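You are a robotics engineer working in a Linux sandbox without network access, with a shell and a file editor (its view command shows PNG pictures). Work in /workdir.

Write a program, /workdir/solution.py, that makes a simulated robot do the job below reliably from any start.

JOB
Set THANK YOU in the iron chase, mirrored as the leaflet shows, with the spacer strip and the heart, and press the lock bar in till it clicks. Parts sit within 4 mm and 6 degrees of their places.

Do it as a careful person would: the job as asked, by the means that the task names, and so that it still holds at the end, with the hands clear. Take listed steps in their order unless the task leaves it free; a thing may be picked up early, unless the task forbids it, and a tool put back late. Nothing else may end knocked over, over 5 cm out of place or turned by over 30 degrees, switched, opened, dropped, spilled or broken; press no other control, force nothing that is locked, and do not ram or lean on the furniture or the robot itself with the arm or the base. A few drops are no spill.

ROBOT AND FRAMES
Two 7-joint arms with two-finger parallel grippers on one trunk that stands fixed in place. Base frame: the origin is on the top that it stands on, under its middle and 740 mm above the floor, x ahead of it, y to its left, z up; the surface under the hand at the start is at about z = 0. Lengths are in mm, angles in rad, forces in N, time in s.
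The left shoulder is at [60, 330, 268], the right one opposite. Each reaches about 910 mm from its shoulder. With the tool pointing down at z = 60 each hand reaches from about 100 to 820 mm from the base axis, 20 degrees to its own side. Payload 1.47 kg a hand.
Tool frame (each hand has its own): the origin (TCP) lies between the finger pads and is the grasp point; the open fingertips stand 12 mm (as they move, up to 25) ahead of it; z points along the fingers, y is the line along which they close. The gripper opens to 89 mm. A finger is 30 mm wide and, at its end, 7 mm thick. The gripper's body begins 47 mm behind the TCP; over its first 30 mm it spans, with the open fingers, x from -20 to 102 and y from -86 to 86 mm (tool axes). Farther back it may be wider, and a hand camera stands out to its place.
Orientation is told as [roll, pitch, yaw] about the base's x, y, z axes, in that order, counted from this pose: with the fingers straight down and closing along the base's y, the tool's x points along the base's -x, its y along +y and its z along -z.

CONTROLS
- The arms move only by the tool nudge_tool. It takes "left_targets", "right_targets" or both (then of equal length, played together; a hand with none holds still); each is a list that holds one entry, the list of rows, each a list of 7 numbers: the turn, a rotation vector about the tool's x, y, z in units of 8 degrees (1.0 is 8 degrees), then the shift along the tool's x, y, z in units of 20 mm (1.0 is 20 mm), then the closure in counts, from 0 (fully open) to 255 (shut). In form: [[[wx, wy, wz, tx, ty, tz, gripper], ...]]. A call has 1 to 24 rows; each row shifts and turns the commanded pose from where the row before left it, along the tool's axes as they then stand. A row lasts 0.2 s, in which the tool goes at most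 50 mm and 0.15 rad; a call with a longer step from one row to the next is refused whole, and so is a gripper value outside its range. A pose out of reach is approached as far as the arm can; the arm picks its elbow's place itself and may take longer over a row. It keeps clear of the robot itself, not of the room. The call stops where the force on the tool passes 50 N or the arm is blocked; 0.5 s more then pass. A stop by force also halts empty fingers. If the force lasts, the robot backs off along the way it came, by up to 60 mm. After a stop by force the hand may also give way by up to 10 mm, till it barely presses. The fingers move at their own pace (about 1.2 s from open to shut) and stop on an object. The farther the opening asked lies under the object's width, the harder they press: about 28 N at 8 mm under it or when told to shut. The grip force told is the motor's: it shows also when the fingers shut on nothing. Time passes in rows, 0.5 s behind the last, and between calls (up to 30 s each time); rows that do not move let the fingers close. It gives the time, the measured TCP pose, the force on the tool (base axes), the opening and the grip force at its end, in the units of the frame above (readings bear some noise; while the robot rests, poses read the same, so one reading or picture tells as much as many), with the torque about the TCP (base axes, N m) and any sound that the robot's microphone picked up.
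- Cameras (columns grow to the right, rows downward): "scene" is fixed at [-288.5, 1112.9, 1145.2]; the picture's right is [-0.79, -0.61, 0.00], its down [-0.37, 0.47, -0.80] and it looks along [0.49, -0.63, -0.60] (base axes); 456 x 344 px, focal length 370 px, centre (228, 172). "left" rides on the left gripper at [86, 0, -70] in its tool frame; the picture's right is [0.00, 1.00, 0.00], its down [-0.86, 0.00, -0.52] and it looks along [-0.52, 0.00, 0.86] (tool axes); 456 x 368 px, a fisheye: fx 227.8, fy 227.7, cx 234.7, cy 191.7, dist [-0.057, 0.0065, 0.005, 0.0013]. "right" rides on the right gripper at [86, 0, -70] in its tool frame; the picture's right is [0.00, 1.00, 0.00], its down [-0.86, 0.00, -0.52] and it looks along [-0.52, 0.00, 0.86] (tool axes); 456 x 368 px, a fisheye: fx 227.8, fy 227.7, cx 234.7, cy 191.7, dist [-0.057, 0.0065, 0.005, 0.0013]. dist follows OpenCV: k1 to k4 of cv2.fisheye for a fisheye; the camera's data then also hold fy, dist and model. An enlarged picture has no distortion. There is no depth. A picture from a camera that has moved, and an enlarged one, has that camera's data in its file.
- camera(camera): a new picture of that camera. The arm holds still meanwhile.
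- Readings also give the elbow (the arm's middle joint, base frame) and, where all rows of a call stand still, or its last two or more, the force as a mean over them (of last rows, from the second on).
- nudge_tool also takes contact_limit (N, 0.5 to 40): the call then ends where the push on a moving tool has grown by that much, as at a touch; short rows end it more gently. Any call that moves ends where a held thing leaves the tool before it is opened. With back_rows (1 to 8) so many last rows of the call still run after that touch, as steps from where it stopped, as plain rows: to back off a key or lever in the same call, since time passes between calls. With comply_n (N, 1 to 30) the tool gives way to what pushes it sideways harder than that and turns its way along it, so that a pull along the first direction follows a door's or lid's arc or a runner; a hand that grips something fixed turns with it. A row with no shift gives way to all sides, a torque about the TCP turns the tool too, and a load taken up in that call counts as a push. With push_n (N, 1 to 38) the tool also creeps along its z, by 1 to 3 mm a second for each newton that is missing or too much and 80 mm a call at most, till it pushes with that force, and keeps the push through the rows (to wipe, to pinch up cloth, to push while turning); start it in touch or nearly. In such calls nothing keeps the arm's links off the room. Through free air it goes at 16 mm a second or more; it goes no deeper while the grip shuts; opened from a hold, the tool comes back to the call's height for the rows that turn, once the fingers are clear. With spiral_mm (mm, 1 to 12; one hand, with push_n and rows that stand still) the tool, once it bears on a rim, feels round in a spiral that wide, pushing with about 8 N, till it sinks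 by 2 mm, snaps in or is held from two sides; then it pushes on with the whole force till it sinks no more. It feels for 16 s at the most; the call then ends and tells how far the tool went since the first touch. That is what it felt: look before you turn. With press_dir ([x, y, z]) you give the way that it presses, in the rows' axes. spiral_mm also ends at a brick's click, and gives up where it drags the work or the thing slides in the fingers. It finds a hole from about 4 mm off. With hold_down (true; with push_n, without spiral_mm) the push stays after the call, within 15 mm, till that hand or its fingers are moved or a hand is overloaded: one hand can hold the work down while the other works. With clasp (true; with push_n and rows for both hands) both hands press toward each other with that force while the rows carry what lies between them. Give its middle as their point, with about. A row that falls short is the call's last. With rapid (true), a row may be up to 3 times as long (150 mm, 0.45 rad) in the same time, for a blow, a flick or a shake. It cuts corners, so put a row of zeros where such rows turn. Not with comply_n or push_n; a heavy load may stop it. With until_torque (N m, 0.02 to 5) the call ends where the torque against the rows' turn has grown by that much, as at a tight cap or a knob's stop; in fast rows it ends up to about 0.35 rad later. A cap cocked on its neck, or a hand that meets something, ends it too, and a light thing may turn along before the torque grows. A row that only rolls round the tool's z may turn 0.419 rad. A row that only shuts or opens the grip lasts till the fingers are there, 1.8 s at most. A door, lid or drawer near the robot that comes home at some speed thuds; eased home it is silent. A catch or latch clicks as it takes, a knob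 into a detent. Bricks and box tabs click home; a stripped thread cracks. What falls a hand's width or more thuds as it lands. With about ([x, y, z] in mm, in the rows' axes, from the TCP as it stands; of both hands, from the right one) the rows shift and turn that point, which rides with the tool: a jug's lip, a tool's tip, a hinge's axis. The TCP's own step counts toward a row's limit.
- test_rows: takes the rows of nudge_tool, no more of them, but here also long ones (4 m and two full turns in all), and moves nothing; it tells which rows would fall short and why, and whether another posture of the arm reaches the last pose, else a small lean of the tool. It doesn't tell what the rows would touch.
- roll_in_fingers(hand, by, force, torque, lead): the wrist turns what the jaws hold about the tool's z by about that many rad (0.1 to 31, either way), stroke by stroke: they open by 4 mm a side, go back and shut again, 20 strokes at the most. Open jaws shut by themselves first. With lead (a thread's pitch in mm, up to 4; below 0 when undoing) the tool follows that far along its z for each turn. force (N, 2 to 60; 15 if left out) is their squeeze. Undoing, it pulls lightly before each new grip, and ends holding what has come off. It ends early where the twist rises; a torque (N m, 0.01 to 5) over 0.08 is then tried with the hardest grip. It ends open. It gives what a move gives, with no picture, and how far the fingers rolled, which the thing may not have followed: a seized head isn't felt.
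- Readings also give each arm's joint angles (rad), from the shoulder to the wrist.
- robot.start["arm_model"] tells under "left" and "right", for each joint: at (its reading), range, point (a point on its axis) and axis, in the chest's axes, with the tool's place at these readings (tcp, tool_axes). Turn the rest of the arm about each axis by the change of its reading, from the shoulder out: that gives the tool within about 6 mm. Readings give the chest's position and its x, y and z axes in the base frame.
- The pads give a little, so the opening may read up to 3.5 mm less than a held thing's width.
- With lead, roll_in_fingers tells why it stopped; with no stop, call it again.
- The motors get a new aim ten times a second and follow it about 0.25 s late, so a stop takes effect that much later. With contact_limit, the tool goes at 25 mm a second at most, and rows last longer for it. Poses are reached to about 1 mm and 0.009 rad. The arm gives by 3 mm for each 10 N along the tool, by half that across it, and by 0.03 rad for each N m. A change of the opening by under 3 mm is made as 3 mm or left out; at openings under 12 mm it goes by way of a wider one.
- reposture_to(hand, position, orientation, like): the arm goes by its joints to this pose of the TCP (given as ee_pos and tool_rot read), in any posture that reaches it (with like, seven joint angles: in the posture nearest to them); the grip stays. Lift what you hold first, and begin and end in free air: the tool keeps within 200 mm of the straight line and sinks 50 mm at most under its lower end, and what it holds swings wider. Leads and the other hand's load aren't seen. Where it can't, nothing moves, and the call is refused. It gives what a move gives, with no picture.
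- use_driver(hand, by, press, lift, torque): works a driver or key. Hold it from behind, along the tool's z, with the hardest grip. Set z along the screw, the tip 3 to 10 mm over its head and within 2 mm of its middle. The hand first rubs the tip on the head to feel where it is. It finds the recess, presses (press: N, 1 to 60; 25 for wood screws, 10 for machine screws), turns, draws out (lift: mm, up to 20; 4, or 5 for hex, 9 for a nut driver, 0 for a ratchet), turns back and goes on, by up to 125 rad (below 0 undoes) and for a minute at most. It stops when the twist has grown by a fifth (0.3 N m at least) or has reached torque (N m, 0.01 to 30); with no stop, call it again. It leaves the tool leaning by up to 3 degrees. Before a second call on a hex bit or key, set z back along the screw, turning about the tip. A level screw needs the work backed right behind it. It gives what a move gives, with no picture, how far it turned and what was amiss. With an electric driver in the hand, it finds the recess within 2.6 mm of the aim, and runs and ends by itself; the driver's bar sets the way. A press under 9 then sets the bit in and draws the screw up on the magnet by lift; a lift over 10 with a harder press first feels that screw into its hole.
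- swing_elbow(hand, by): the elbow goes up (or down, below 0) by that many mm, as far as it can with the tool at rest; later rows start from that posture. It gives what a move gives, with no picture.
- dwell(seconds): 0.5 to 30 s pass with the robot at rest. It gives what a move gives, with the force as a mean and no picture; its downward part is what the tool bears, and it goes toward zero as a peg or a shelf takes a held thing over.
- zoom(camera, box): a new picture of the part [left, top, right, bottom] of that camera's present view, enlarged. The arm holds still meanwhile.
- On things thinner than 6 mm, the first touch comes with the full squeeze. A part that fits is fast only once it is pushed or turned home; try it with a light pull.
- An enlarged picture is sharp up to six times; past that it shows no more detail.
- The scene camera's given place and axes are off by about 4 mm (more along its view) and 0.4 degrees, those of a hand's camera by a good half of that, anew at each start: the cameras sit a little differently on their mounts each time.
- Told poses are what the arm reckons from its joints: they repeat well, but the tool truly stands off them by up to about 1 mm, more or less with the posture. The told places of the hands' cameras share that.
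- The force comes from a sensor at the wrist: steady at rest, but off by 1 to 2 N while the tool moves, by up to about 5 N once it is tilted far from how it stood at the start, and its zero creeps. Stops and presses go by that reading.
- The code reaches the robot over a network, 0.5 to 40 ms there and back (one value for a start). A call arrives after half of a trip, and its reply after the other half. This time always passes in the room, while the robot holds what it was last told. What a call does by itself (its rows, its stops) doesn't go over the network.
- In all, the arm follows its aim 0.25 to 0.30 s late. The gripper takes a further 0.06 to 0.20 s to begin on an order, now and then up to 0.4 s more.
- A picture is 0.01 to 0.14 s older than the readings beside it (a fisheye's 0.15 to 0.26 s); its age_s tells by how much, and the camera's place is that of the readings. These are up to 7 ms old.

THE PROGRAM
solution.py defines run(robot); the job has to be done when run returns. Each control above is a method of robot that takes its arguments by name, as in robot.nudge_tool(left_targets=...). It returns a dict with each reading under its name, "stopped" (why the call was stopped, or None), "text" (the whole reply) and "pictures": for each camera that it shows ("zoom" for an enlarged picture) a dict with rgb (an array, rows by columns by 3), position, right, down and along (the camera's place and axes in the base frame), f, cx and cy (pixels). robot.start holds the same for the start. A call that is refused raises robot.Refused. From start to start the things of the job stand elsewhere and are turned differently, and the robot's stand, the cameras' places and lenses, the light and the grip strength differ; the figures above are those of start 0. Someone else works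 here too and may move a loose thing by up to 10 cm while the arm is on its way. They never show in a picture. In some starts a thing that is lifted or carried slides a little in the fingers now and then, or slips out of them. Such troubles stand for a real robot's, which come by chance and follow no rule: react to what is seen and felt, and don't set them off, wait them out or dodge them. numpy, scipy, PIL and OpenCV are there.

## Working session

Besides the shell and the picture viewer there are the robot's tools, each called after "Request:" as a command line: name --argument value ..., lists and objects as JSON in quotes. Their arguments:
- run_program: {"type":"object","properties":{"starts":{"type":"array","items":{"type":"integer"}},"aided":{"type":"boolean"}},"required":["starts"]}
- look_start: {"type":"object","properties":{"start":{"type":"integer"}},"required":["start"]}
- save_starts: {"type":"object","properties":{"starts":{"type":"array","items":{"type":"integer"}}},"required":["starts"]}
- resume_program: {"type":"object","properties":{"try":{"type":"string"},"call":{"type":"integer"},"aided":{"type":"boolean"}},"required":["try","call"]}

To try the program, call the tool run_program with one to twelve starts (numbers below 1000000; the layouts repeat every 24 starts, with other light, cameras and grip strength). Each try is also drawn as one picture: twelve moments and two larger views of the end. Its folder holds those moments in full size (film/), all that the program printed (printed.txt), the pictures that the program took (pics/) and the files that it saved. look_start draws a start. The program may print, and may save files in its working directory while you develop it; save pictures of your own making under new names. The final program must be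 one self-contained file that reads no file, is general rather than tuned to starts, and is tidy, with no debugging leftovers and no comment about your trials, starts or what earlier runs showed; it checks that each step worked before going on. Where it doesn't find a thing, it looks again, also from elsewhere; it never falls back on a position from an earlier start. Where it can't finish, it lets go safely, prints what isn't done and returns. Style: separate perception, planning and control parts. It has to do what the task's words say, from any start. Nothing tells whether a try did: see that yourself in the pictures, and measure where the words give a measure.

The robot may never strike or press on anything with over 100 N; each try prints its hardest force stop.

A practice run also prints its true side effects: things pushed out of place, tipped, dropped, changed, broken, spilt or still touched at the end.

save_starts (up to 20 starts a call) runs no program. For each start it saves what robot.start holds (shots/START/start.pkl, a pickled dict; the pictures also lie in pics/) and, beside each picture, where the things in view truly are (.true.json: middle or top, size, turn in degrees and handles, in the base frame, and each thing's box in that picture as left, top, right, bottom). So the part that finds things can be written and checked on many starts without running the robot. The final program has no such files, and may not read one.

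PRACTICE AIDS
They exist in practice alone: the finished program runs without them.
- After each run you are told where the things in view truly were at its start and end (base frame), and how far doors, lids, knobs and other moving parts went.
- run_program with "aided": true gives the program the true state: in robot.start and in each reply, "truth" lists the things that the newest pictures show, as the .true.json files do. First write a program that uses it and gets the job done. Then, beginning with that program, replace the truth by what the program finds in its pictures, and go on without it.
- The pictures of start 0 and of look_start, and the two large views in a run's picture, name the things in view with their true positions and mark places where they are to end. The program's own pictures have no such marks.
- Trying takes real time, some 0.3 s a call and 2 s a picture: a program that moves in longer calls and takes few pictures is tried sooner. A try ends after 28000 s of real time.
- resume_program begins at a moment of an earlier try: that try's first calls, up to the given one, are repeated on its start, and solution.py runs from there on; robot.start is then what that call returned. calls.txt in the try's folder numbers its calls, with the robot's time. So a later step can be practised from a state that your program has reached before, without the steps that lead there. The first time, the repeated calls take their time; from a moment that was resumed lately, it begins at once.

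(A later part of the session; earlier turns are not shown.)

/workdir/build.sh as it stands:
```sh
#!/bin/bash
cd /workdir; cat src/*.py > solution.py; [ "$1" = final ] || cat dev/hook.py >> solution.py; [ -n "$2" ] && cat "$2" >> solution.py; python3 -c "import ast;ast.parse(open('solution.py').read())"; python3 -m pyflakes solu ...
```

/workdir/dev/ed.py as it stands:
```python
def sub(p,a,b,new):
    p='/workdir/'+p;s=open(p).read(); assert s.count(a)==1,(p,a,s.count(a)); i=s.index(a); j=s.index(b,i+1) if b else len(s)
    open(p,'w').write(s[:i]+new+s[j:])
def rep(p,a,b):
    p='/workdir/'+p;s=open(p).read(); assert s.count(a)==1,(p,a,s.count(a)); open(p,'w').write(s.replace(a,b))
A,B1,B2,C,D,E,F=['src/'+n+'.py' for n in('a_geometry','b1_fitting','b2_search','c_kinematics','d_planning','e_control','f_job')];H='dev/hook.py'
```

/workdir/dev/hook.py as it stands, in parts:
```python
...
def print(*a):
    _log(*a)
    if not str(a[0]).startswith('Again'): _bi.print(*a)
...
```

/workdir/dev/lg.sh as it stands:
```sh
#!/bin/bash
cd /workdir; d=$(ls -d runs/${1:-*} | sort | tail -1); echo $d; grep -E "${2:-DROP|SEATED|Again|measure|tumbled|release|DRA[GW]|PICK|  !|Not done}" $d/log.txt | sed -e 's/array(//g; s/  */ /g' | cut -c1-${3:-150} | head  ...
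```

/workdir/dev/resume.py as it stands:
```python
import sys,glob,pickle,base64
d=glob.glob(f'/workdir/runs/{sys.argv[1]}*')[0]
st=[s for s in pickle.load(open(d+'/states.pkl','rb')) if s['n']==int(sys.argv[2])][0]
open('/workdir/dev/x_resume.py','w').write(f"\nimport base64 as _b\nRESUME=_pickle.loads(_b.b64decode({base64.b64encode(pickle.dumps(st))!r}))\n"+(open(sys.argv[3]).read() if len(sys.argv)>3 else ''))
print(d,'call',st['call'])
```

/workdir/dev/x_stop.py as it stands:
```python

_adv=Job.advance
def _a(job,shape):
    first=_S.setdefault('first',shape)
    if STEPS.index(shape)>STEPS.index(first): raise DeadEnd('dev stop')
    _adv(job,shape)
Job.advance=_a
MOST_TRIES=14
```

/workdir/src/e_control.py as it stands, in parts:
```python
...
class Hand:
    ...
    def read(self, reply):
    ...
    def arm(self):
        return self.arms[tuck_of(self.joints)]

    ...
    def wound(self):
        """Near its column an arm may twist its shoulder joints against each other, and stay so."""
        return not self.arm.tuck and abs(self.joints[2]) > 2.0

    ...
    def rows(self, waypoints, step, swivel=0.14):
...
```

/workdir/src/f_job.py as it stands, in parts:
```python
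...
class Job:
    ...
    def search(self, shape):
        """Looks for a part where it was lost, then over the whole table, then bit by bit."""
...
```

```bash
cd /workdir && python3 - <<'E'
import glob,re,numpy as np
n=0;rows=[]
for f in sorted(glob.glob('runs/0[2-4]*/log.txt')):
    L=open(f).read().splitlines()
    for i,l in enumerate(L):
        m=re.search(r'STATE (.*) (left|right) \[(.*)\]',l)
        if m:
            q=np.array(m.group(3).split(),float); n+=1
            if abs(q[4])<np.pi/2 and (abs(q[0])>2.4 or abs(q[2])>1.3):
                nxt=[x for x in L[i+1:i+8] if 'Again' in x or 'PICK' in x or 'SEATED' in x][:1]
                rows.append((f.split('/')[1],l.split()[0],m.group(2),q,nxt[0].split(' ',2)[2][:40] if nxt else ''))
print(n,len(rows))
last=None
for r in rows:
    key=(r[0],tuple(r[3]))
    if key!=last: print(r[0],r[1],r[2],r[3],r[4])
    last=key
E
```

```text
1123 313
021_start43 #426 left [ 2.6 -0.5 -1.5  2.4 -0.3  1.  -1.8] PICK lock bar left open 35.0 tuck 0 gras
021_start43 #471 right [ 2.8 -0.6 -1.9  2.1 -0.7  0.9  1.2] PICK lock bar left open 30.0 tuck 0 gras
021_start43 #506 left [ 2.6  0.3 -1.6  2.3  0.5  1.  -2.5] SEATED T misfit 0.31 [0.72 0.82 -2.02 r[
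021_start50 #128 right [-0.3  0.5  1.7  2.4 -0.9  0.8  1.3] PICK N right open 56.0 tuck 0 grasp [-5.
021_start50 #156 right [-0.   1.1  1.5  1.8 -0.9  1.4 -1.4] PICK K left open 56.0 tuck 0 grasp [-1.2
021_start50 #317 right [-0.   1.   1.4  1.8 -0.8  1.3 -1.5] PICK Y right open 56.0 tuck 0 grasp [ 0.
021_start50 #346 right [-0.6  0.4  1.8  2.5 -0.6  0.6  0.1] PICK O left open 56.0 tuck 0 grasp [ 1.8
021_start50 #408 right [-0.5  0.9  1.7  2.5 -1.1  0.9  0.4] PICK U left open 41.5 tuck 0 grasp [ 0. 
021_start50 #461 right [-0.3  1.3  1.7  2.2 -1.2  1.3 -0.5] Again: the arm does not get there.
021_start50 #466 right [-0.4  1.2  1.5  1.8 -1.2  1.3  0.5] PICK heart right open 56.0 tuck 0 grasp 
021_start50 #506 right [-0.   1.3  1.6  1.8 -1.1  1.5 -1.4] PICK lock bar left open 35.0 tuck 0 gras
021_start50 #555 right [-0.5  1.   1.5  2.1 -1.1  1.2  1.5] PICK lock bar right open 30.0 tuck 0 gra
021_start50 #569 right [-0.3  1.2  1.6  2.2 -1.3  1.4 -0.5] Again: the lock bar is not where it was.
021_start50 #586 right [-0.3  0.7  1.4  2.2 -0.9  1.   2.1] PICK lock bar right open 30.0 tuck 0 gra
021_start50 #636 right [-0.4  1.1  1.7  2.4 -1.3  1.1  0.5] SEATED T misfit 0.16 [-1.03 -0.67 1.06 r
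021_start6 #92 right [ 1.2  1.4 -2.   2.8  0.9  1.5  1.6] PICK H right open 56.0 tuck 0 grasp [-1.
021_start6 #122 right [ 1.2  1.4 -2.   2.7  0.9  1.6  1.6] PICK A right open 56.0 tuck 0 grasp [-4.
021_start6 #153 right [ 1.3  1.3 -2.   2.8  0.8  1.5  1.6] PICK N right open 56.0 tuck 0 grasp [-1.
021_start6 #218 right [ 1.2  1.4 -2.   2.7  0.9  1.6  1.5] PICK spacer right open 23.0 tuck 0 grasp
021_start6 #263 right [ 0.3  1.4 -2.1  2.8  1.   1.9  3. ] Again: the arm does not get there.
021_start6 #293 right [ 1.  -0.  -2.3  1.7 -0.   1.4 -2.2] Again: the arm does not get there.
021_start9 #281 left [-0.4  1.   1.6  2.3 -0.8  1.2 -1.4] PICK spacer left open 23.0 tuck 0 grasp 
021_start9 #324 left [-0.9  0.8  1.9  2.6 -0.7  0.9 -0.8] PICK Y left open 56.0 tuck 0 grasp [-8. 
021_start9 #353 left [-0.8  0.9  1.8  2.6 -0.9  1.  -0.7] Again: the arm does not get there.
021_start9 #383 left [-0.4  1.1  1.7  2.3 -0.9  1.3 -1.4] PICK U left open 56.0 tuck 0 grasp [ 0. 
022_start5 #158 left [-0.8  1.4  1.8  2.5 -1.2  1.4 -0.7] PICK H left open 56.0 tuck 0 grasp [-5. 
022_start5 #187 left [-0.4  1.4  1.8  2.1 -1.1  1.6 -1.4] Again: the A is not where it was.
022_start5 #202 left [ 0.   1.1  1.4  1.7 -1.1  1.4  0.8] PICK A left open 56.0 tuck 0 grasp [ 13.
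022_start5 #237 left [-0.5  1.7  1.5  1.9 -0.8  1.  -1.2] PICK A left open 56.0 tuck 0 grasp [-16.
023_start100 #67 right [-0.4 -0.1  1.8  2.3 -0.2  0.7  1.5] PICK H left open 56.0 tuck 0 grasp [-5. 
023_start100 #133 right [-0.5  1.1  1.7  2.3 -1.   1.2 -0.7] PICK N right open 56.0 tuck 0 grasp [-5.
023_start100 #145 right [-0.6  0.5  1.5  2.4 -0.7  0.8  1.6] PICK N right open 56.0 tuck 0 grasp [-5.
023_start100 #184 right [-0.5  1.1  1.6  2.3 -1.   1.1 -0.7] PICK K left open 56.0 tuck 0 grasp [-5. 
023_start100 #256 right [-0.1  1.2  1.6  2.2 -1.3  1.3 -1.1] Again: the chase is not where it was.
023_start100 #310 right [-0.1  1.2  1.6  2.2 -1.2  1.3 -1.1] Again: the chase is not where it was.
023_start100 #320 right [-0.1  1.2  1.6  2.2 -1.3  1.3 -1.1] Again: the chase is not where it was.
023_start100 #330 right [-0.1  1.2  1.6  2.2 -1.2  1.3 -1.1] Again: the chase is not where it was.
023_start100 #342 right [-0.1  1.2  1.6  2.2 -1.3  1.3 -1.1] Again: the chase is not where it was.
023_start100 #354 right [-0.1  1.2  1.6  2.2 -1.3  1.4 -1.1] Again: the chase is not where it was.
023_start100 #364 right [-0.1  1.2  1.6  2.2 -1.3  1.3 -1.1] Again: the chase is not where it was.
023_start100 #408 right [-0.1  1.2  1.6  2.2 -1.2  1.3 -1.1] Again: the chase is not where it was.
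023_start100 #420 right [-0.1  1.2  1.6  2.2 -1.3  1.4 -1.1] Again: the chase is not where it was.
023_start100 #430 right [-0.1  1.2  1.6  2.2 -1.3  1.3 -1.1] Again: the chase is not where it was.
023_start100 #450 right [-0.1  1.2  1.6  2.2 -1.2  1.3 -1.1] Again: the chase is not where it was.
023_start100 #460 right [-0.1  1.2  1.6  2.2 -1.3  1.4 -1.1] Again: the chase is not where it was.
023_start100 #484 right [-0.1  1.2  1.6  2.2 -1.2  1.4 -1.1] Again: the chase is not where it was.
023_start100 #494 right [-0.1  1.2  1.6  2.2 -1.3  1.3 -1.1] Again: the chase is not where it was.
023_start101 #83 left [-0.4  0.5  1.4  2.3 -0.7  1.   0.1] PICK H right open 49.0 tuck 0 grasp [-20
023_start101 #147 left [-0.8  1.3  1.8  2.5 -1.   1.3 -0.8] PICK A left open 56.0 tuck 0 grasp [-5. 
023_start101 #177 left [-1.   1.2  1.9  2.8 -1.2  1.1  0.2] PICK N right open 56.0 tuck 0 grasp [-5.
023_start101 #245 left [-0.5  1.3  1.7  2.1 -1.   1.5 -1.5] PICK spacer left open 23.0 tuck 0 grasp 
023_start101 #258 left [-0.8  1.1  1.6  2.3 -1.2  1.3 -0.4] PICK spacer left open 23.0 tuck 0 grasp 
023_start101 #312 left [-0.9  1.   2.1  2.8 -1.2  1.1  1.2] PICK Y left open 56.0 tuck 0 grasp [ 0. 
023_start101 #340 left [-0.5  1.4  1.8  2.1 -1.1  1.6 -1.4] PICK O left open 56.0 tuck 0 grasp [ 0. 
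023_start101 #368 left [-0.5  1.5  1.8  2.1 -1.1  1.7 -1.4] PICK U right open 56.0 tuck 0 grasp [ 0.
023_start101 #445 left [-0.4  1.   1.9  2.5 -1.2  1.4  2.2] PICK lock bar left open 30.0 tuck 0 gras
023_start101 #476 left [-0.8  1.6  1.8  2.5 -1.2  1.6 -0.6] SEATED T misfit 0.13 [-0.05 0.04 -0.25 r
023_start103 #157 left [ 3.1  1.8 -1.9  2.6  1.3  1.7  0.5] 
023_start103 #293 left [ 2.6 -0.  -1.7  2.3  0.2  1.  -2.4] Again: the arm does not get there.
023_start103 #386 left [ 2.6 -1.5 -1.3  2.2 -1.1  1.6 -1.4] PICK Y right open 56.0 tuck 0 grasp [ 0.
023_start103 #418 right [-0.5  1.1  1.7  2.2 -0.9  1.3 -1.6] PICK O left open 56.0 tuck 0 grasp [ 0. 
023_start103 #450 left [ 2.6 -1.5 -1.3  2.2 -1.1  1.7 -1.4] Again: the arm does not get there.
023_start103 #462 right [-2.7  1.7  1.7  2.9 -0.9  1.6 -1.4] Again: the arm does not get there.
023_start103 #483 left [ 2.4  0.4 -1.5  2.5  0.3  0.4  0.8] PICK U left open 56.0 tuck 0 grasp [ 0. 
023_start103 #514 left [ 2.5 -0.8 -1.5  2.3 -0.6  1.1 -1.8] Again: there is no way to take the heart
023_start104 #377 left [ 2.4 -0.3 -1.6  2.3 -0.2  1.  -2.2] PICK lock bar left open 35.0 tuck 0 gras
023_start104 #477 left [-0.7  1.   1.7  2.3 -0.8  1.3 -1.6] SEATED T misfit 0.03 [-0.24 0.20 -0.16 r
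023_start106 #381 left [-1.5  0.6  2.7  2.8 -0.6  0.9  1.7] PICK heart right open 56.0 tuck 0 grasp 
023_start106 #520 left [-1.1  0.7  2.3  2.8 -0.9  1.1  1.9] SEATED T misfit 0.06 [-0.57 -0.13 -0.01 
023_start107 #102 left [ 2.8  0.4 -1.9  2.4  0.6  1.1 -2.7] PICK A left open 56.0 tuck 0 grasp [-5. 
023_start107 #133 left [ 2.9  0.9 -2.1  2.7  1.   1.3 -2.3] PICK N right open 56.0 tuck 0 grasp [ 5.
023_start107 #207 left [ 2.5 -1.2 -1.4  2.4 -0.9  1.4 -1.4] PICK spacer left open 23.0 tuck 0 grasp 
023_start107 #246 right [ 2.2 -1.3 -1.7  2.4 -0.7  0.8 -2.8] PICK spacer left open 32.0 tuck 0 grasp 
023_start107 #299 right [ 2.7 -0.5 -1.9  2.2 -0.6  0.9  1.3] PICK spacer left open 23.0 tuck 0 grasp 
023_start107 #554 right [ 2.6 -1.1 -1.5  2.3 -1.2  1.3 -1.5] PICK lock bar left open 30.0 tuck 0 gras
023_start110 #78 right [-0.8  1.2  1.8  2.6 -1.   1.1 -0.7] PICK H left open 56.0 tuck 0 grasp [-5. 
023_start110 #143 left [ 2.5 -1.  -1.4  2.4 -0.8  1.2 -1.6] PICK N right open 56.0 tuck 0 grasp [-5.
023_start110 #177 right [-0.4  1.3  1.7  2.2 -1.   1.5 -1.4] PICK K right open 56.0 tuck 0 grasp [-5.
023_start110 #317 left [ 2.5 -1.1 -1.4  2.4 -0.9  1.3 -1.5] PICK O left open 56.0 tuck 0 grasp [ 0. 
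023_start110 #347 left [ 2.5 -1.  -1.4  2.4 -0.8  1.2 -1.6] PICK U right open 56.0 tuck 0 grasp [-0.
023_start110 #380 right [-0.5  0.5  1.5  2.3 -0.3  1.  -1.9] Again: the arm does not get there.
023_start110 #389 left [ 3.1 -1.4 -1.5  1.4 -1.3  1.7 -0.8] Again: the arm does not get there.
023_start110 #437 right [-1.   0.7  2.4  2.8 -0.9  0.8  1.2] PICK lock bar left open 35.0 tuck 0 gras
023_start110 #458 left [ 2.6 -1.3 -1.6  2.  -1.   1.5  1.4] PICK lock bar left open 35.0 tuck 0 gras
023_start110 #546 right [-0.7  0.9  2.1  2.8 -1.1  1.1  1.4] SEATED T misfit 0.26 [0.98 0.80 -1.67 r[
025_start100 #341 left [ 2.1 -0.8 -1.4  2.5 -0.7  1.2 -1.9] PICK O left open 56.0 tuck 0 grasp [ 0. 
025_start111 #185 right [-0.7  0.7  1.9  2.6 -1.   0.7  0.3] PICK K left open 56.0 tuck 0 grasp [ 4.1
025_start111 #357 right [-0.2  1.3  1.6  2.  -1.   1.4 -1.3] PICK heart right open 56.0 tuck 0 grasp 
025_start111 #399 right [-0.5  1.2  1.7  2.4 -1.1  1.2 -0.5] PICK lock bar left open 35.0 tuck 0 gras
025_start111 #439 right [-0.8  1.   1.6  2.2 -0.7  0.9  0.8] PICK lock bar left open 35.0 tuck 0 gras
025_start111 #518 left [ 2.6 -1.6 -1.3  2.6 -1.4  1.8 -1. ] PICK lock bar left open 30.0 tuck 0 gras
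025_start111 #546 left [ 2.7 -1.6 -1.3  2.  -1.5  1.8 -1.6] PICK lock bar left open 30.0 tuck 0 gras
025_start111 #559 left [ 2.6 -1.7 -1.3  2.5 -1.4  1.8 -1.1] PICK lock bar left open 30.0 tuck 0 gras
025_start111 #625 left [ 2.6 -1.4 -1.4  2.1 -1.4  1.6 -1.5] PICK lock bar left open 30.0 tuck 0 gras
025_start113 #204 left [ 2.7  0.7 -2.4  2.8  0.7  1.2 -2.6] PICK spacer left open 23.0 tuck 0 grasp 
025_start113 #285 left [ 2.6  0.7 -2.4  2.8  0.7  1.2 -2.6] PICK O right open 56.0 tuck 0 grasp [ 0.
025_start113 #349 left [ 2.6  0.7 -2.3  2.8  0.7  1.2 -2.6] Again: the arm does not get there.
025_start113 #358 right [ 3.  -0.7 -2.   1.9 -0.9  1.  -0.4] Again: the arm does not get there.
025_start113 #364 right [ 3.1 -0.9 -2.   1.8 -0.9  1.1  2.7] Again: the arm does not get there.
025_start113 #369 right [ 2.7 -1.3 -1.6  1.9 -1.2  1.1 -0.3] Again: the arm does not get there.
025_start113 #376 right [ 2.8 -0.9 -1.9  2.  -0.8  0.8  2.6] PICK heart left open 56.0 tuck 0 grasp [
025_start113 #422 left [ 3.   1.7 -1.9  2.7  1.1  1.7  1. ] PICK lock bar left open 35.0 tuck 0 gras
025_start113 #465 right [ 2.6 -1.  -1.7  2.1 -1.1  1.2  1.5] Again: the arm does not get there.
025_start113 #472 right [ 2.6 -1.3 -1.5  2.2 -1.3  1.5 -1.5] Again: the arm does not get there.
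025_start113 #479 right [ 2.6 -0.9 -1.6  2.2 -1.   1.2  1.5] Again: the arm does not get there.
025_start113 #485 right [ 2.6 -1.2 -1.5  2.3 -1.5  1.5 -1.3] 
025_start113 #508 right [ 2.6 -0.9 -1.6  2.3 -1.3  1.2  1.8] Again: the arm does not get there.
025_start113 #513 right [ 2.5 -1.2 -1.6  2.1 -0.9  1.3  1.4] Again: the arm does not get there.
025_start113 #523 right [ 2.5 -1.2 -1.5  2.3 -1.5  1.4 -1.4] Again: the arm does not get there.
025_start113 #529 right [ 2.6 -0.9 -1.6  2.3 -1.4  1.2  1.7] PICK lock bar left open 30.0 tuck 0 gras
025_start113 #585 left [ 3.   1.6 -1.9  2.7  1.1  1.6  1. ] 
025_start114 #97 right [-1.7 -0.5  2.6  1.7  0.5  1.2 -2.4] PICK A left open 56.0 tuck 0 grasp [-5. 
025_start114 #162 right [-1.7 -0.5  2.6  1.8  0.5  1.2 -2.4] PICK K left open 56.0 tuck 0 grasp [-5. 
025_start114 #245 right [-1.1  0.   2.4  2.5 -0.3  0.5  0.8] Again: the arm does not get there.
025_start114 #318 right [-1.7 -0.5  2.7  1.7  0.5  1.2 -2.4] PICK O left open 56.0 tuck 0 grasp [-2. 
025_start114 #382 right [-1.4  0.   2.5  2.5  0.2  0.5 -0.6] PICK heart left open 56.0 tuck 0 grasp [
025_start114 #428 left [-1.6  1.2  2.   2.8 -0.8  1.3 -1.2] PICK lock bar left open 35.0 tuck 0 gras
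025_start114 #510 right [-1.5  0.1  2.   2.5 -0.2  0.7  0.7] PICK lock bar right open 30.0 tuck 0 gra
025_start116 #152 right [-1.8  0.5  2.1  2.8 -0.2  0.5  2.1] PICK A left open 56.0 tuck 0 grasp [-5. 
025_start116 #220 right [-1.5  0.2  2.6  2.6 -0.5  0.7  1.6] PICK K left open 56.0 tuck 0 grasp [-5. 
025_start116 #336 right [-0.9  0.3  2.1  2.5 -0.7  0.8  1.7] PICK O left open 56.0 tuck 0 grasp [ 0. 
025_start116 #445 right [-0.8  1.2  1.9  2.7 -1.3  1.2  1.1] PICK lock bar left open 35.0 tuck 0 gras
025_start116 #515 right [-1.   1.   1.7  2.4 -1.1  1.2  1.3] PICK lock bar left open 30.0 tuck 0 gras
025_start117 #32 right [-2.3  1.1  2.5  2.1 -0.7  1.9  0.2] Again: the arm does not get there.
025_start117 #80 right [-0.6  0.6  1.5  2.3 -0.9  1.5 -0.1] Again: the arm does not get there.
025_start117 #85 right [-0.8  0.7  1.7  2.4 -0.9  1.3 -0.1] Again: the arm does not get there.
025_start117 #103 right [-0.6  0.6  1.5  2.3 -0.9  1.5 -0.1] PICK T right open 56.0 tuck 0 grasp [-14
025_start117 #136 right [ 0.2  1.2  1.4  2.  -1.5  1.  -2.4] 
025_start117 #299 left [-1.6  0.9  2.2  2.8 -0.6  1.3 -2. ] PICK spacer right open 23.0 tuck 0 grasp
025_start117 #349 left [-1.6  1.   2.2  2.8 -0.6  1.3 -2. ] PICK Y left open 56.0 tuck 0 grasp [-4.1
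025_start117 #380 left [-1.6  0.6  2.8  2.8 -0.3  1.1  3. ] PICK O left open 56.0 tuck 0 grasp [-4.1
025_start117 #469 right [-1.5 -0.4  2.7  1.8  0.2  1.  -2.8] PICK heart right open 56.0 tuck 0 grasp 
025_start117 #558 right [-0.5  0.7  1.5  2.3 -0.8  1.  -1.7] PICK lock bar right open 30.0 tuck 0 gra
025_start117 #590 right [ 0.3  1.   1.4  1.7 -1.   1.4 -2.1] SEATED T misfit 0.06 [0.19 0.12 -0.40 r[
025_start118 #346 right [-0.5  0.7  1.4  2.1 -0.5  1.2 -2. ] PICK U right open 56.0 tuck 0 grasp [ 1.
025_start118 #376 right [-0.5  1.   1.6  2.  -0.8  1.4 -1.8] PICK heart left open 56.0 tuck 0 grasp [
025_start118 #423 left [-0.8  0.4  2.   2.5 -0.8  0.9  1.8] PICK lock bar left open 35.0 tuck 0 gras
025_start118 #502 left [-0.5  1.3  1.7  2.  -1.   1.5 -1.6] SEATED T misfit 0.02 [-0.15 0.06 0.02 r[
025_start119 #481 left [-1.3  0.6  2.7  2.8 -0.7  0.9  1.9] PICK O left open 56.0 tuck 0 grasp [ 0. 
025_start119 #509 left [-1.2  1.2  1.9  2.7 -0.9  1.2 -0.9] PICK U left open 56.0 tuck 0 grasp [ 0. 
026_start121 #104 right [-0.2  1.   1.5  2.  -0.8  1.3 -1.5] PICK A left open 56.0 tuck 0 grasp [ 1.8
026_start121 #190 right [-0.5  0.8  1.6  2.4 -0.7  0.9 -0.8] PICK K left open 56.0 tuck 0 grasp [-1.2
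026_start121 #274 right [-1.2  0.3  2.4  2.7 -0.3  0.5 -0.2] PICK Y left open 56.0 tuck 0 grasp [ 0. 
026_start121 #409 right [-0.1  0.7  1.4  2.  -0.6  1.1 -1.6] PICK lock bar left open 35.0 tuck 0 gras
026_start121 #527 right [ 0.2  1.2  1.4  1.6 -1.2  1.4 -1.3] PICK lock bar left open 35.0 tuck 0 gras
026_start121 #579 right [-1.1  1.2  1.8  2.6 -1.2  1.3 -1.6] PICK lock bar left open 30.0 tuck 1 gras
026_start122 #568 right [-0.   1.1  1.5  1.8 -0.9  1.3 -1.5] SEATED T misfit 0.18 [-0.22 0.79 1.16 r[
026_start124 #67 right [-1.7 -0.3  2.6  1.9  0.4  1.1 -2.4] PICK H left open 56.0 tuck 0 grasp [-5. 
026_start124 #133 right [-1.4 -0.   2.3  2.3  0.4  0.8 -1.7] PICK N right open 56.0 tuck 0 grasp [-5.
026_start124 #162 right [-1.7 -0.3  2.6  2.   0.4  1.1 -2.4] PICK K left open 56.0 tuck 0 grasp [-5. 
026_start124 #247 right [-1.6 -0.4  2.5  1.9  0.4  1.1 -2.4] PICK Y left open 56.0 tuck 0 grasp [ 0. 
026_start124 #350 right [-0.2 -0.5  1.6  2.3  0.4  0.8  1.1] PICK heart right open 56.0 tuck 0 grasp 
026_start124 #394 right [-1.3 -0.   2.2  2.3  0.4  0.8 -1.7] PICK lock bar left open 35.0 tuck 0 gras
026_start132 #417 left [ 2.7  0.7 -2.4  2.8  0.7  1.2 -2.6] PICK lock bar left open 35.0 tuck 0 gras
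026_start132 #470 right [-0.5  1.4  1.7  2.2 -1.3  1.6 -1.4] 
026_start141 #32 right [-2.3  1.1  2.5  2.1 -0.7  1.9  0.2] PICK T left open 41.0 tuck 0 grasp [ 0. 
026_start141 #233 left [ 2.4  1.4 -2.   2.7  1.   1.8  2.7] Again: the arm does not get there.
026_start141 #294 right [-0.1  0.3  1.4  2.4 -0.4  0.5  0. ] PICK Y left open 56.0 tuck 0 grasp [-4.1
026_start141 #352 right [-1.4 -0.2  2.6  2.1  0.5  0.8 -1.5] PICK O left open 56.0 tuck 0 grasp [-4.1
026_start141 #456 right [-0.4 -0.3  1.7  2.4  0.6  0.6 -0.7] PICK lock bar left open 35.0 tuck 0 gras
026_start141 #512 right [-0.5  0.5  1.4  2.3 -0.6  0.9 -1.8] 
026_start143 #204 right [-0.3  0.6  1.4  2.1 -0.4  1.  -1.8] Again: the K is not where it was.
026_start143 #484 right [-0.6  1.1  1.6  2.2 -1.2  1.3  1.5] PICK lock bar left open 30.0 tuck 0 gras
026_start148 #67 right [-0.5  0.8  1.6  2.3 -0.8  0.9 -0.8] PICK H left open 56.0 tuck 0 grasp [-5. 
026_start148 #108 right [-1.3 -0.7  2.5  1.7  1.   0.8  1.4] Again: the arm does not get there.
026_start148 #325 right [-0.5  0.9  1.6  2.3 -0.8  1.  -0.8] PICK Y left open 56.0 tuck 0 grasp [ 0. 
026_start148 #461 right [-0.2  0.9  1.4  1.9 -0.7  1.2 -1.6] Again: the arm does not get there.
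026_start148 #511 right [-0.2  1.2  1.6  1.9 -1.   1.4 -1.5] PICK lock bar left open 35.0 tuck 0 gras
026_start148 #564 right [-0.5  0.7  1.4  2.2 -0.8  1.   1.3] PICK lock bar right open 30.0 tuck 0 gra
026_start148 #596 right [-0.   0.4  1.5  2.3 -0.8  1.   2. ] SEATED T misfit 0.03 [-0.23 0.08 -0.07 r
027_start132 #417 left [ 2.7  0.7 -2.4  2.8  0.7  1.2 -2.6] 
029_start132 #417 left [ 2.7  0.7 -2.4  2.8  0.7  1.2 -2.6] PICK lock bar left open 35.0 tuck 0 gras
029_start132 #471 right [-0.5  1.4  1.7  2.2 -1.4  1.6 -1.4] PICK lock bar right open 30.0 tuck 0 gra
029_start132 #525 right [-0.2  1.6  1.8  2.  -1.4  1.6 -0.5] SEATED T misfit 0.06 [-0.03 0.08 -0.41 r
030_start141 #512 right [-0.5  0.5  1.4  2.3 -0.6  0.9 -1.8] 
031_start145 #103 right [-1.1  0.4  2.2  2.7 -0.5  0.5 -0.1] PICK A left open 56.0 tuck 0 grasp [ 1.8
031_start145 #191 right [-0.2  0.8  1.4  2.  -0.6  1.1 -1.6] PICK K left open 56.0 tuck 0 grasp [-1.2
031_start145 #226 left [ 2.4  1.2 -1.9  2.5  1.1  1.7  3. ] PICK spacer right open 23.0 tuck 0 grasp
031_start146 #133 right [-0.   1.   1.4  1.8 -0.8  1.3 -1.5] PICK N right open 56.0 tuck 0 grasp [-5.
031_start146 #161 right [-0.   1.   1.4  1.8 -0.7  1.3 -1.5] PICK K left open 56.0 tuck 0 grasp [-1.2
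031_start146 #334 right [-0.6  0.5  1.7  2.5 -0.7  0.6  0.2] PICK Y right open 56.0 tuck 0 grasp [ 0.
031_start146 #362 right [-0.   1.   1.4  1.8 -0.8  1.3 -1.5] PICK O left open 56.0 tuck 0 grasp [ 1.8
031_start146 #484 right [-0.5  0.6  1.7  2.5 -0.9  0.7  0.2] PICK lock bar left open 35.0 tuck 0 gras
031_start146 #533 right [-0.5  1.4  1.7  2.1 -1.4  1.6  1.6] PICK lock bar right open 30.0 tuck 0 gra
031_start146 #565 right [ 0.   1.6  1.8  1.8 -1.3  1.7 -1.3] SEATED T misfit 0.23 [-0.67 -0.29 1.52 r
031_start147 #168 right [-0.6  0.8  1.6  2.2 -0.6  1.2 -1.8] PICK K left open 56.0 tuck 0 grasp [-5. 
031_start147 #325 left [-1.1  0.3  1.9  2.5 -0.1  0.8 -1.5] PICK U right open 56.0 tuck 0 grasp [ 0.
031_start147 #357 right [-1.   1.1  1.8  2.5 -0.9  1.1 -1. ] PICK heart left open 56.0 tuck 0 grasp [
031_start147 #403 left [-1.1  0.3  2.4  2.6 -0.6  0.8  1.8] PICK lock bar left open 35.0 tuck 0 gras
031_start147 #484 left [-0.5 -0.6  1.7  2.2  0.4  1.   1.7] SEATED T misfit 0.26 [0.48 0.38 -1.11 r[
031_start150 #60 right [ 2.1  0.7 -1.4  2.2  0.8  1.   1.8] PICK T right open 56.0 tuck 0 grasp [-4.
031_start150 #131 right [-2.3  0.6  1.8  2.6 -0.7  1.1  0.4] PICK A right open 56.0 tuck 0 grasp [-4.
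031_start151 #165 left [ 2.5 -0.1 -1.7  2.3  0.2  1.  -2.3] PICK A right open 44.0 tuck 0 grasp [ 0.
031_start151 #520 right [-0.5  1.2  1.7  2.2 -1.   1.5 -1.5] PICK O left open 56.0 tuck 0 grasp [ 0. 
031_start151 #553 left [ 2.6 -1.  -1.5  2.3 -0.8  1.3 -1.6] Again: the arm does not get there.
031_start151 #591 right [-0.6  1.   1.6  2.2 -0.8  1.3 -1.6] PICK heart left open 67.5 tuck 0 grasp [
031_start165 #355 right [-0.5  0.7  1.4  2.2 -0.9  1.   1.5] PICK spacer right open 23.0 tuck 0 grasp
031_start165 #407 right [-0.5  0.7  1.4  2.2 -0.8  1.   1.4] PICK spacer right open 23.0 tuck 0 grasp
031_start165 #466 right [-0.5  0.8  1.4  2.2 -0.9  1.1  1.5] PICK spacer right open 23.0 tuck 0 grasp
031_start165 #486 right [-0.1  0.9  1.4  2.  -1.1  1.2  1. ] PICK spacer right open 23.0 tuck 0 grasp
031_start165 #554 right [-0.5  0.7  1.4  2.2 -0.9  1.   1.4] PICK spacer right open 23.0 tuck 0 grasp
031_start165 #819 right [-0.5  0.8  1.4  2.2 -0.9  1.1  1.5] PICK spacer right open 23.0 tuck 0 grasp
031_start165 #926 right [-0.5  0.8  1.4  2.2 -0.9  1.1  1.4] PICK spacer right open 23.0 tuck 0 grasp
031_start165 #985 right [-0.5  0.7  1.4  2.2 -0.9  1.   1.4] PICK spacer right open 23.0 tuck 0 grasp
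031_start165 #1220 right [-1.1  1.7  1.8  2.6 -1.4  1.8  0.7] PICK spacer right open 23.0 tuck 0 grasp
031_start165 #1264 right [-0.5  1.6  1.7  2.2 -1.5  1.7  1.6] PICK spacer right open 23.0 tuck 0 grasp
031_start165 #1322 right [-0.5  1.5  1.7  2.1 -1.4  1.7  1.7] PICK spacer right open 23.0 tuck 0 grasp
031_start165 #1375 right [-0.5  1.2  1.6  2.2 -1.2  1.4  1.6] PICK spacer right open 23.0 tuck 0 grasp
031_start165 #1446 right [-0.1  1.4  1.7  2.1 -1.3  1.4 -0.4] PICK Y left open 56.0 tuck 0 grasp [-4.1
031_start165 #1631 right [-0.4  0.9  1.4  2.1 -0.9  1.3 -1. ] 
031_start165 #1725 right [-0.5  1.3  1.6  2.1 -1.3  1.5  1.6] PICK lock bar right open 30.0 tuck 0 gra
031_start165 #1736 right [-0.5  1.3  1.7  2.2 -1.3  1.5  1.6] PICK lock bar right open 30.0 tuck 0 gra
035_start118 #171 right [ 2.6 -0.4 -1.7  2.4 -0.6  0.8 -0. ] PICK H left open 42.0 tuck 0 grasp [ 0. 
035_start118 #403 right [ 2.8 -0.6 -0.6  2.8 -0.4  0.9 -2.2] Again: the A is not where it was.
035_start147 #157 left [ 2.3 -1.2 -1.4  2.4 -1.   1.3 -0.8] PICK A left open 56.0 tuck 0 grasp [-5. 
035_start147 #174 left [ 2.2 -0.8 -1.5  2.5 -1.   1.   1.2] PICK A left open 56.0 tuck 0 grasp [-5. 
035_start147 #214 left [ 2.3 -1.2 -1.4  2.4 -1.   1.3 -0.8] PICK N right open 56.0 tuck 0 grasp [-5.
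035_start149 #165 left [-1.2 -0.9  1.9  2.9 -0.4 -1.2  0.9] PICK A left open 56.0 tuck -1 grasp [-5.
035_start151 #417 left [ 2.7 -0.5 -1.9  2.3 -0.6  0.8  1.3] PICK K right open 56.0 tuck 0 grasp [-5.
036_start151 #416 left [ 2.6 -1.  -1.6  2.2 -1.1  1.2 -1.6] SEATED T misfit 0.26 [-0.42 -2.60 -0.67 
036_start151 #428 left [ 2.6 -1.  -1.5  2.3 -0.8  1.3 -1.6] Again: the N does not lie right in its s
038_start147 #285 left [ 2.5 -1.7 -1.5  1.7 -0.8  2.  -1.8] PICK N right open 56.0 tuck 0 grasp [20.
042_start149 #690 left [-1.2 -0.2  2.1  2.3  0.3  0.7 -1.2] 
047_start149 #564 left [-0.4 -0.9  1.5  2.2  0.7  1.2  1.5] 
048_start171 #386 left [-1.1  0.3  1.9  2.5 -0.1  0.8 -1.5] PICK heart left open 56.0 tuck 0 grasp [
048_start171 #429 left [-0.  -0.8  1.4  2.5  0.8  0.9  0.7] PICK lock bar left open 35.0 tuck 0 gras
048_start171 #446 left [-2.2  0.   2.1  2.6 -0.   0.5 -1.7] PICK lock bar left open 35.0 tuck 0 gras
048_start172 #355 right [-0.2 -0.5  1.6  2.3  0.4  0.8  1.1] PICK heart left open 67.5 tuck 0 grasp [
048_start172 #375 left [ 2.7 -0.8 -1.7  2.2 -0.9  1.  -0.1] PICK heart right open 56.0 tuck 0 grasp 
048_start174 #40 right [ 3.1 -1.3 -1.6  1.8 -0.8  1.6 -1.9] Again: the arm does not get there.
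048_start174 #485 right [ 2.7 -0.5 -1.9  2.2 -0.6  0.9  1.3] PICK lock bar right open 30.0 tuck 0 gra
048_start175 #159 left [ 2.6 -0.1 -1.7  2.3  0.1  1.  -2.3] PICK N right open 56.0 tuck 0 grasp [-5.
048_start176 #72 left [ 2.5 -1.  -1.5  2.3 -0.8  1.3 -1.7] PICK H left open 56.0 tuck 0 grasp [-5. 
048_start176 #101 left [ 2.5 -1.2 -1.4  2.2 -1.   1.5 -1.5] PICK A right open 56.0 tuck 0 grasp [21.
048_start176 #248 left [ 2.5 -1.2 -1.4  2.2 -0.9  1.4 -1.6] PICK spacer left open 23.0 tuck 0 grasp 
```

```bash
cd /workdir && python3 - <<'E'
import sys; sys.path.insert(0,'dev')
from ed import *
rep(E,"return not self.arm.tuck and abs(self.joints[2]) > 2.0","return not self.arm.tuck and (abs(self.joints[2]) > 2.0 or abs(self.joints[0]) > 2.9)")
E
awk 'length>100' src/*.py; cat dev/rs.sh; dev/rs.sh 048_start174 40
```

```text
#!/bin/bash
cd /workdir; python3 dev/resume.py $1 $2 ${3:-dev/x_stop.py} && ./build.sh dev dev/x_resume.py
/workdir/runs/048_start174 call 40
2787 solution.py
```

Request:
resume_program --try "048_start174" --call 40 --aided true

```text
start 174: the program ran to its end; ended at 170 s after 59 calls; force stops 0; side effects: none; picture: runs/049_start174/film.png
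truly, at the start (base frame, mm): iron chase middle [151.0, -498.0, 17.0], turned 167.0 degrees; letter t block middle [153.0, 127.0, 20.0], turned -139.0 degrees; letter h block middle [448.0, -343.0, 20.0], turned 91.0 degrees; letter a block middle [167.0, 184.0, 20.0], turned 121.0 degrees; letter n block middle [154.0, -73.0, 20.0], turned 16.0 degrees; letter k block middle [226.0, 217.0, 20.0], turned -2.0 degrees; letter y block middle [148.0, 61.0, 20.0], turned -136.0 degrees; letter o block middle [276.0, 23.0, 20.0], turned 99.0 degrees; letter u block middle [240.0, -644.0, 20.0], turned 24.0 degrees; heart block middle [346.0, -358.0, 20.0], turned -63.0 degrees; spacer strip middle [408.0, -132.0, 17.0], turned -128.0 degrees; lock bar middle [382.0, 150.0, 16.0], turned -121.0 degrees; wood type leaflet middle [588.0, -22.0, 133.0], turned -91.0 degrees; letter l block middle [295.0, 140.0, 20.0], turned -99.0 degrees; letter e block middle [213.0, -2.0, 20.0], turned -85.0 degrees; green work mat middle [303.0, -220.0, 4.0], turned -89.0 degrees
truly, at the end (base frame, mm): iron chase middle [150.0, -499.0, 17.0], turned 167.0 degrees; letter t block middle [87.0, -519.0, 18.0], turned 167.0 degrees; letter h block middle [448.0, -343.0, 20.0], turned 91.0 degrees; letter a block middle [167.0, 184.0, 20.0], turned 121.0 degrees; letter n block middle [154.0, -73.0, 20.0], turned 16.0 degrees; letter k block middle [226.0, 217.0, 20.0], turned -2.0 degrees; letter y block middle [148.0, 61.0, 20.0], turned -136.0 degrees; letter o block middle [276.0, 23.0, 20.0], turned 99.0 degrees; letter u block middle [240.0, -644.0, 20.0], turned 24.0 degrees; heart block middle [346.0, -358.0, 20.0], turned -63.0 degrees; spacer strip middle [408.0, -132.0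, 17.0], turned -128.0 degrees; lock bar middle [382.0, 150.0, 16.0], turned -121.0 degrees
Not done: H, A, N, K, spacer, Y, O, U, heart, lock bar, the click; dev stop.
```

```bash
cd /workdir && dev/lg.sh '*' 'SEATED|Again|reposture|PICK|Not done|TEST' 150 14
```

```text
runs/049_start174
#42 80s reposture right True 0 [232. 19. 349.] [ 1.1 -0.3 0. 2. 0. 1.4 -2.5] [ 1.1 -0.3 0. 2. 0. 1.4 -2.5] d0.01 [98.]
#46 84s TEST right hand would fall short: row 13, 14, 15, 16, 17, 18, 19, 20, 21 (row 13: the arm would meet the robot's body; short by 41.0 mm and 0.
#46 84s Again: the arm does not get there.
#52 96s PICK T right open 41.0 tuck 0 grasp [ 0. 0. 22.4] [0. 1. 0.] goal (375.0,0.0,18.0 y180.0 T0.0)
#69 119s PICK T right open 56.0 tuck 0 grasp [-4.1 0. 24.9] [-0.85 0. -0.52] goal False
#94 155s SEATED T misfit 0.09 [-0.38 -0.00 0.60 r[-0. -0.7 0. ]]
#94 155s Not done: H, A, N, K, spacer, Y, O, U, heart, lock bar, the click; dev stop.
#95 155s TEST right hand would fall short: row 13 (row 13: joint 7 at its end (1 is at the shoulder); short by 9.0 mm and 0.017 rad; another posture o
```

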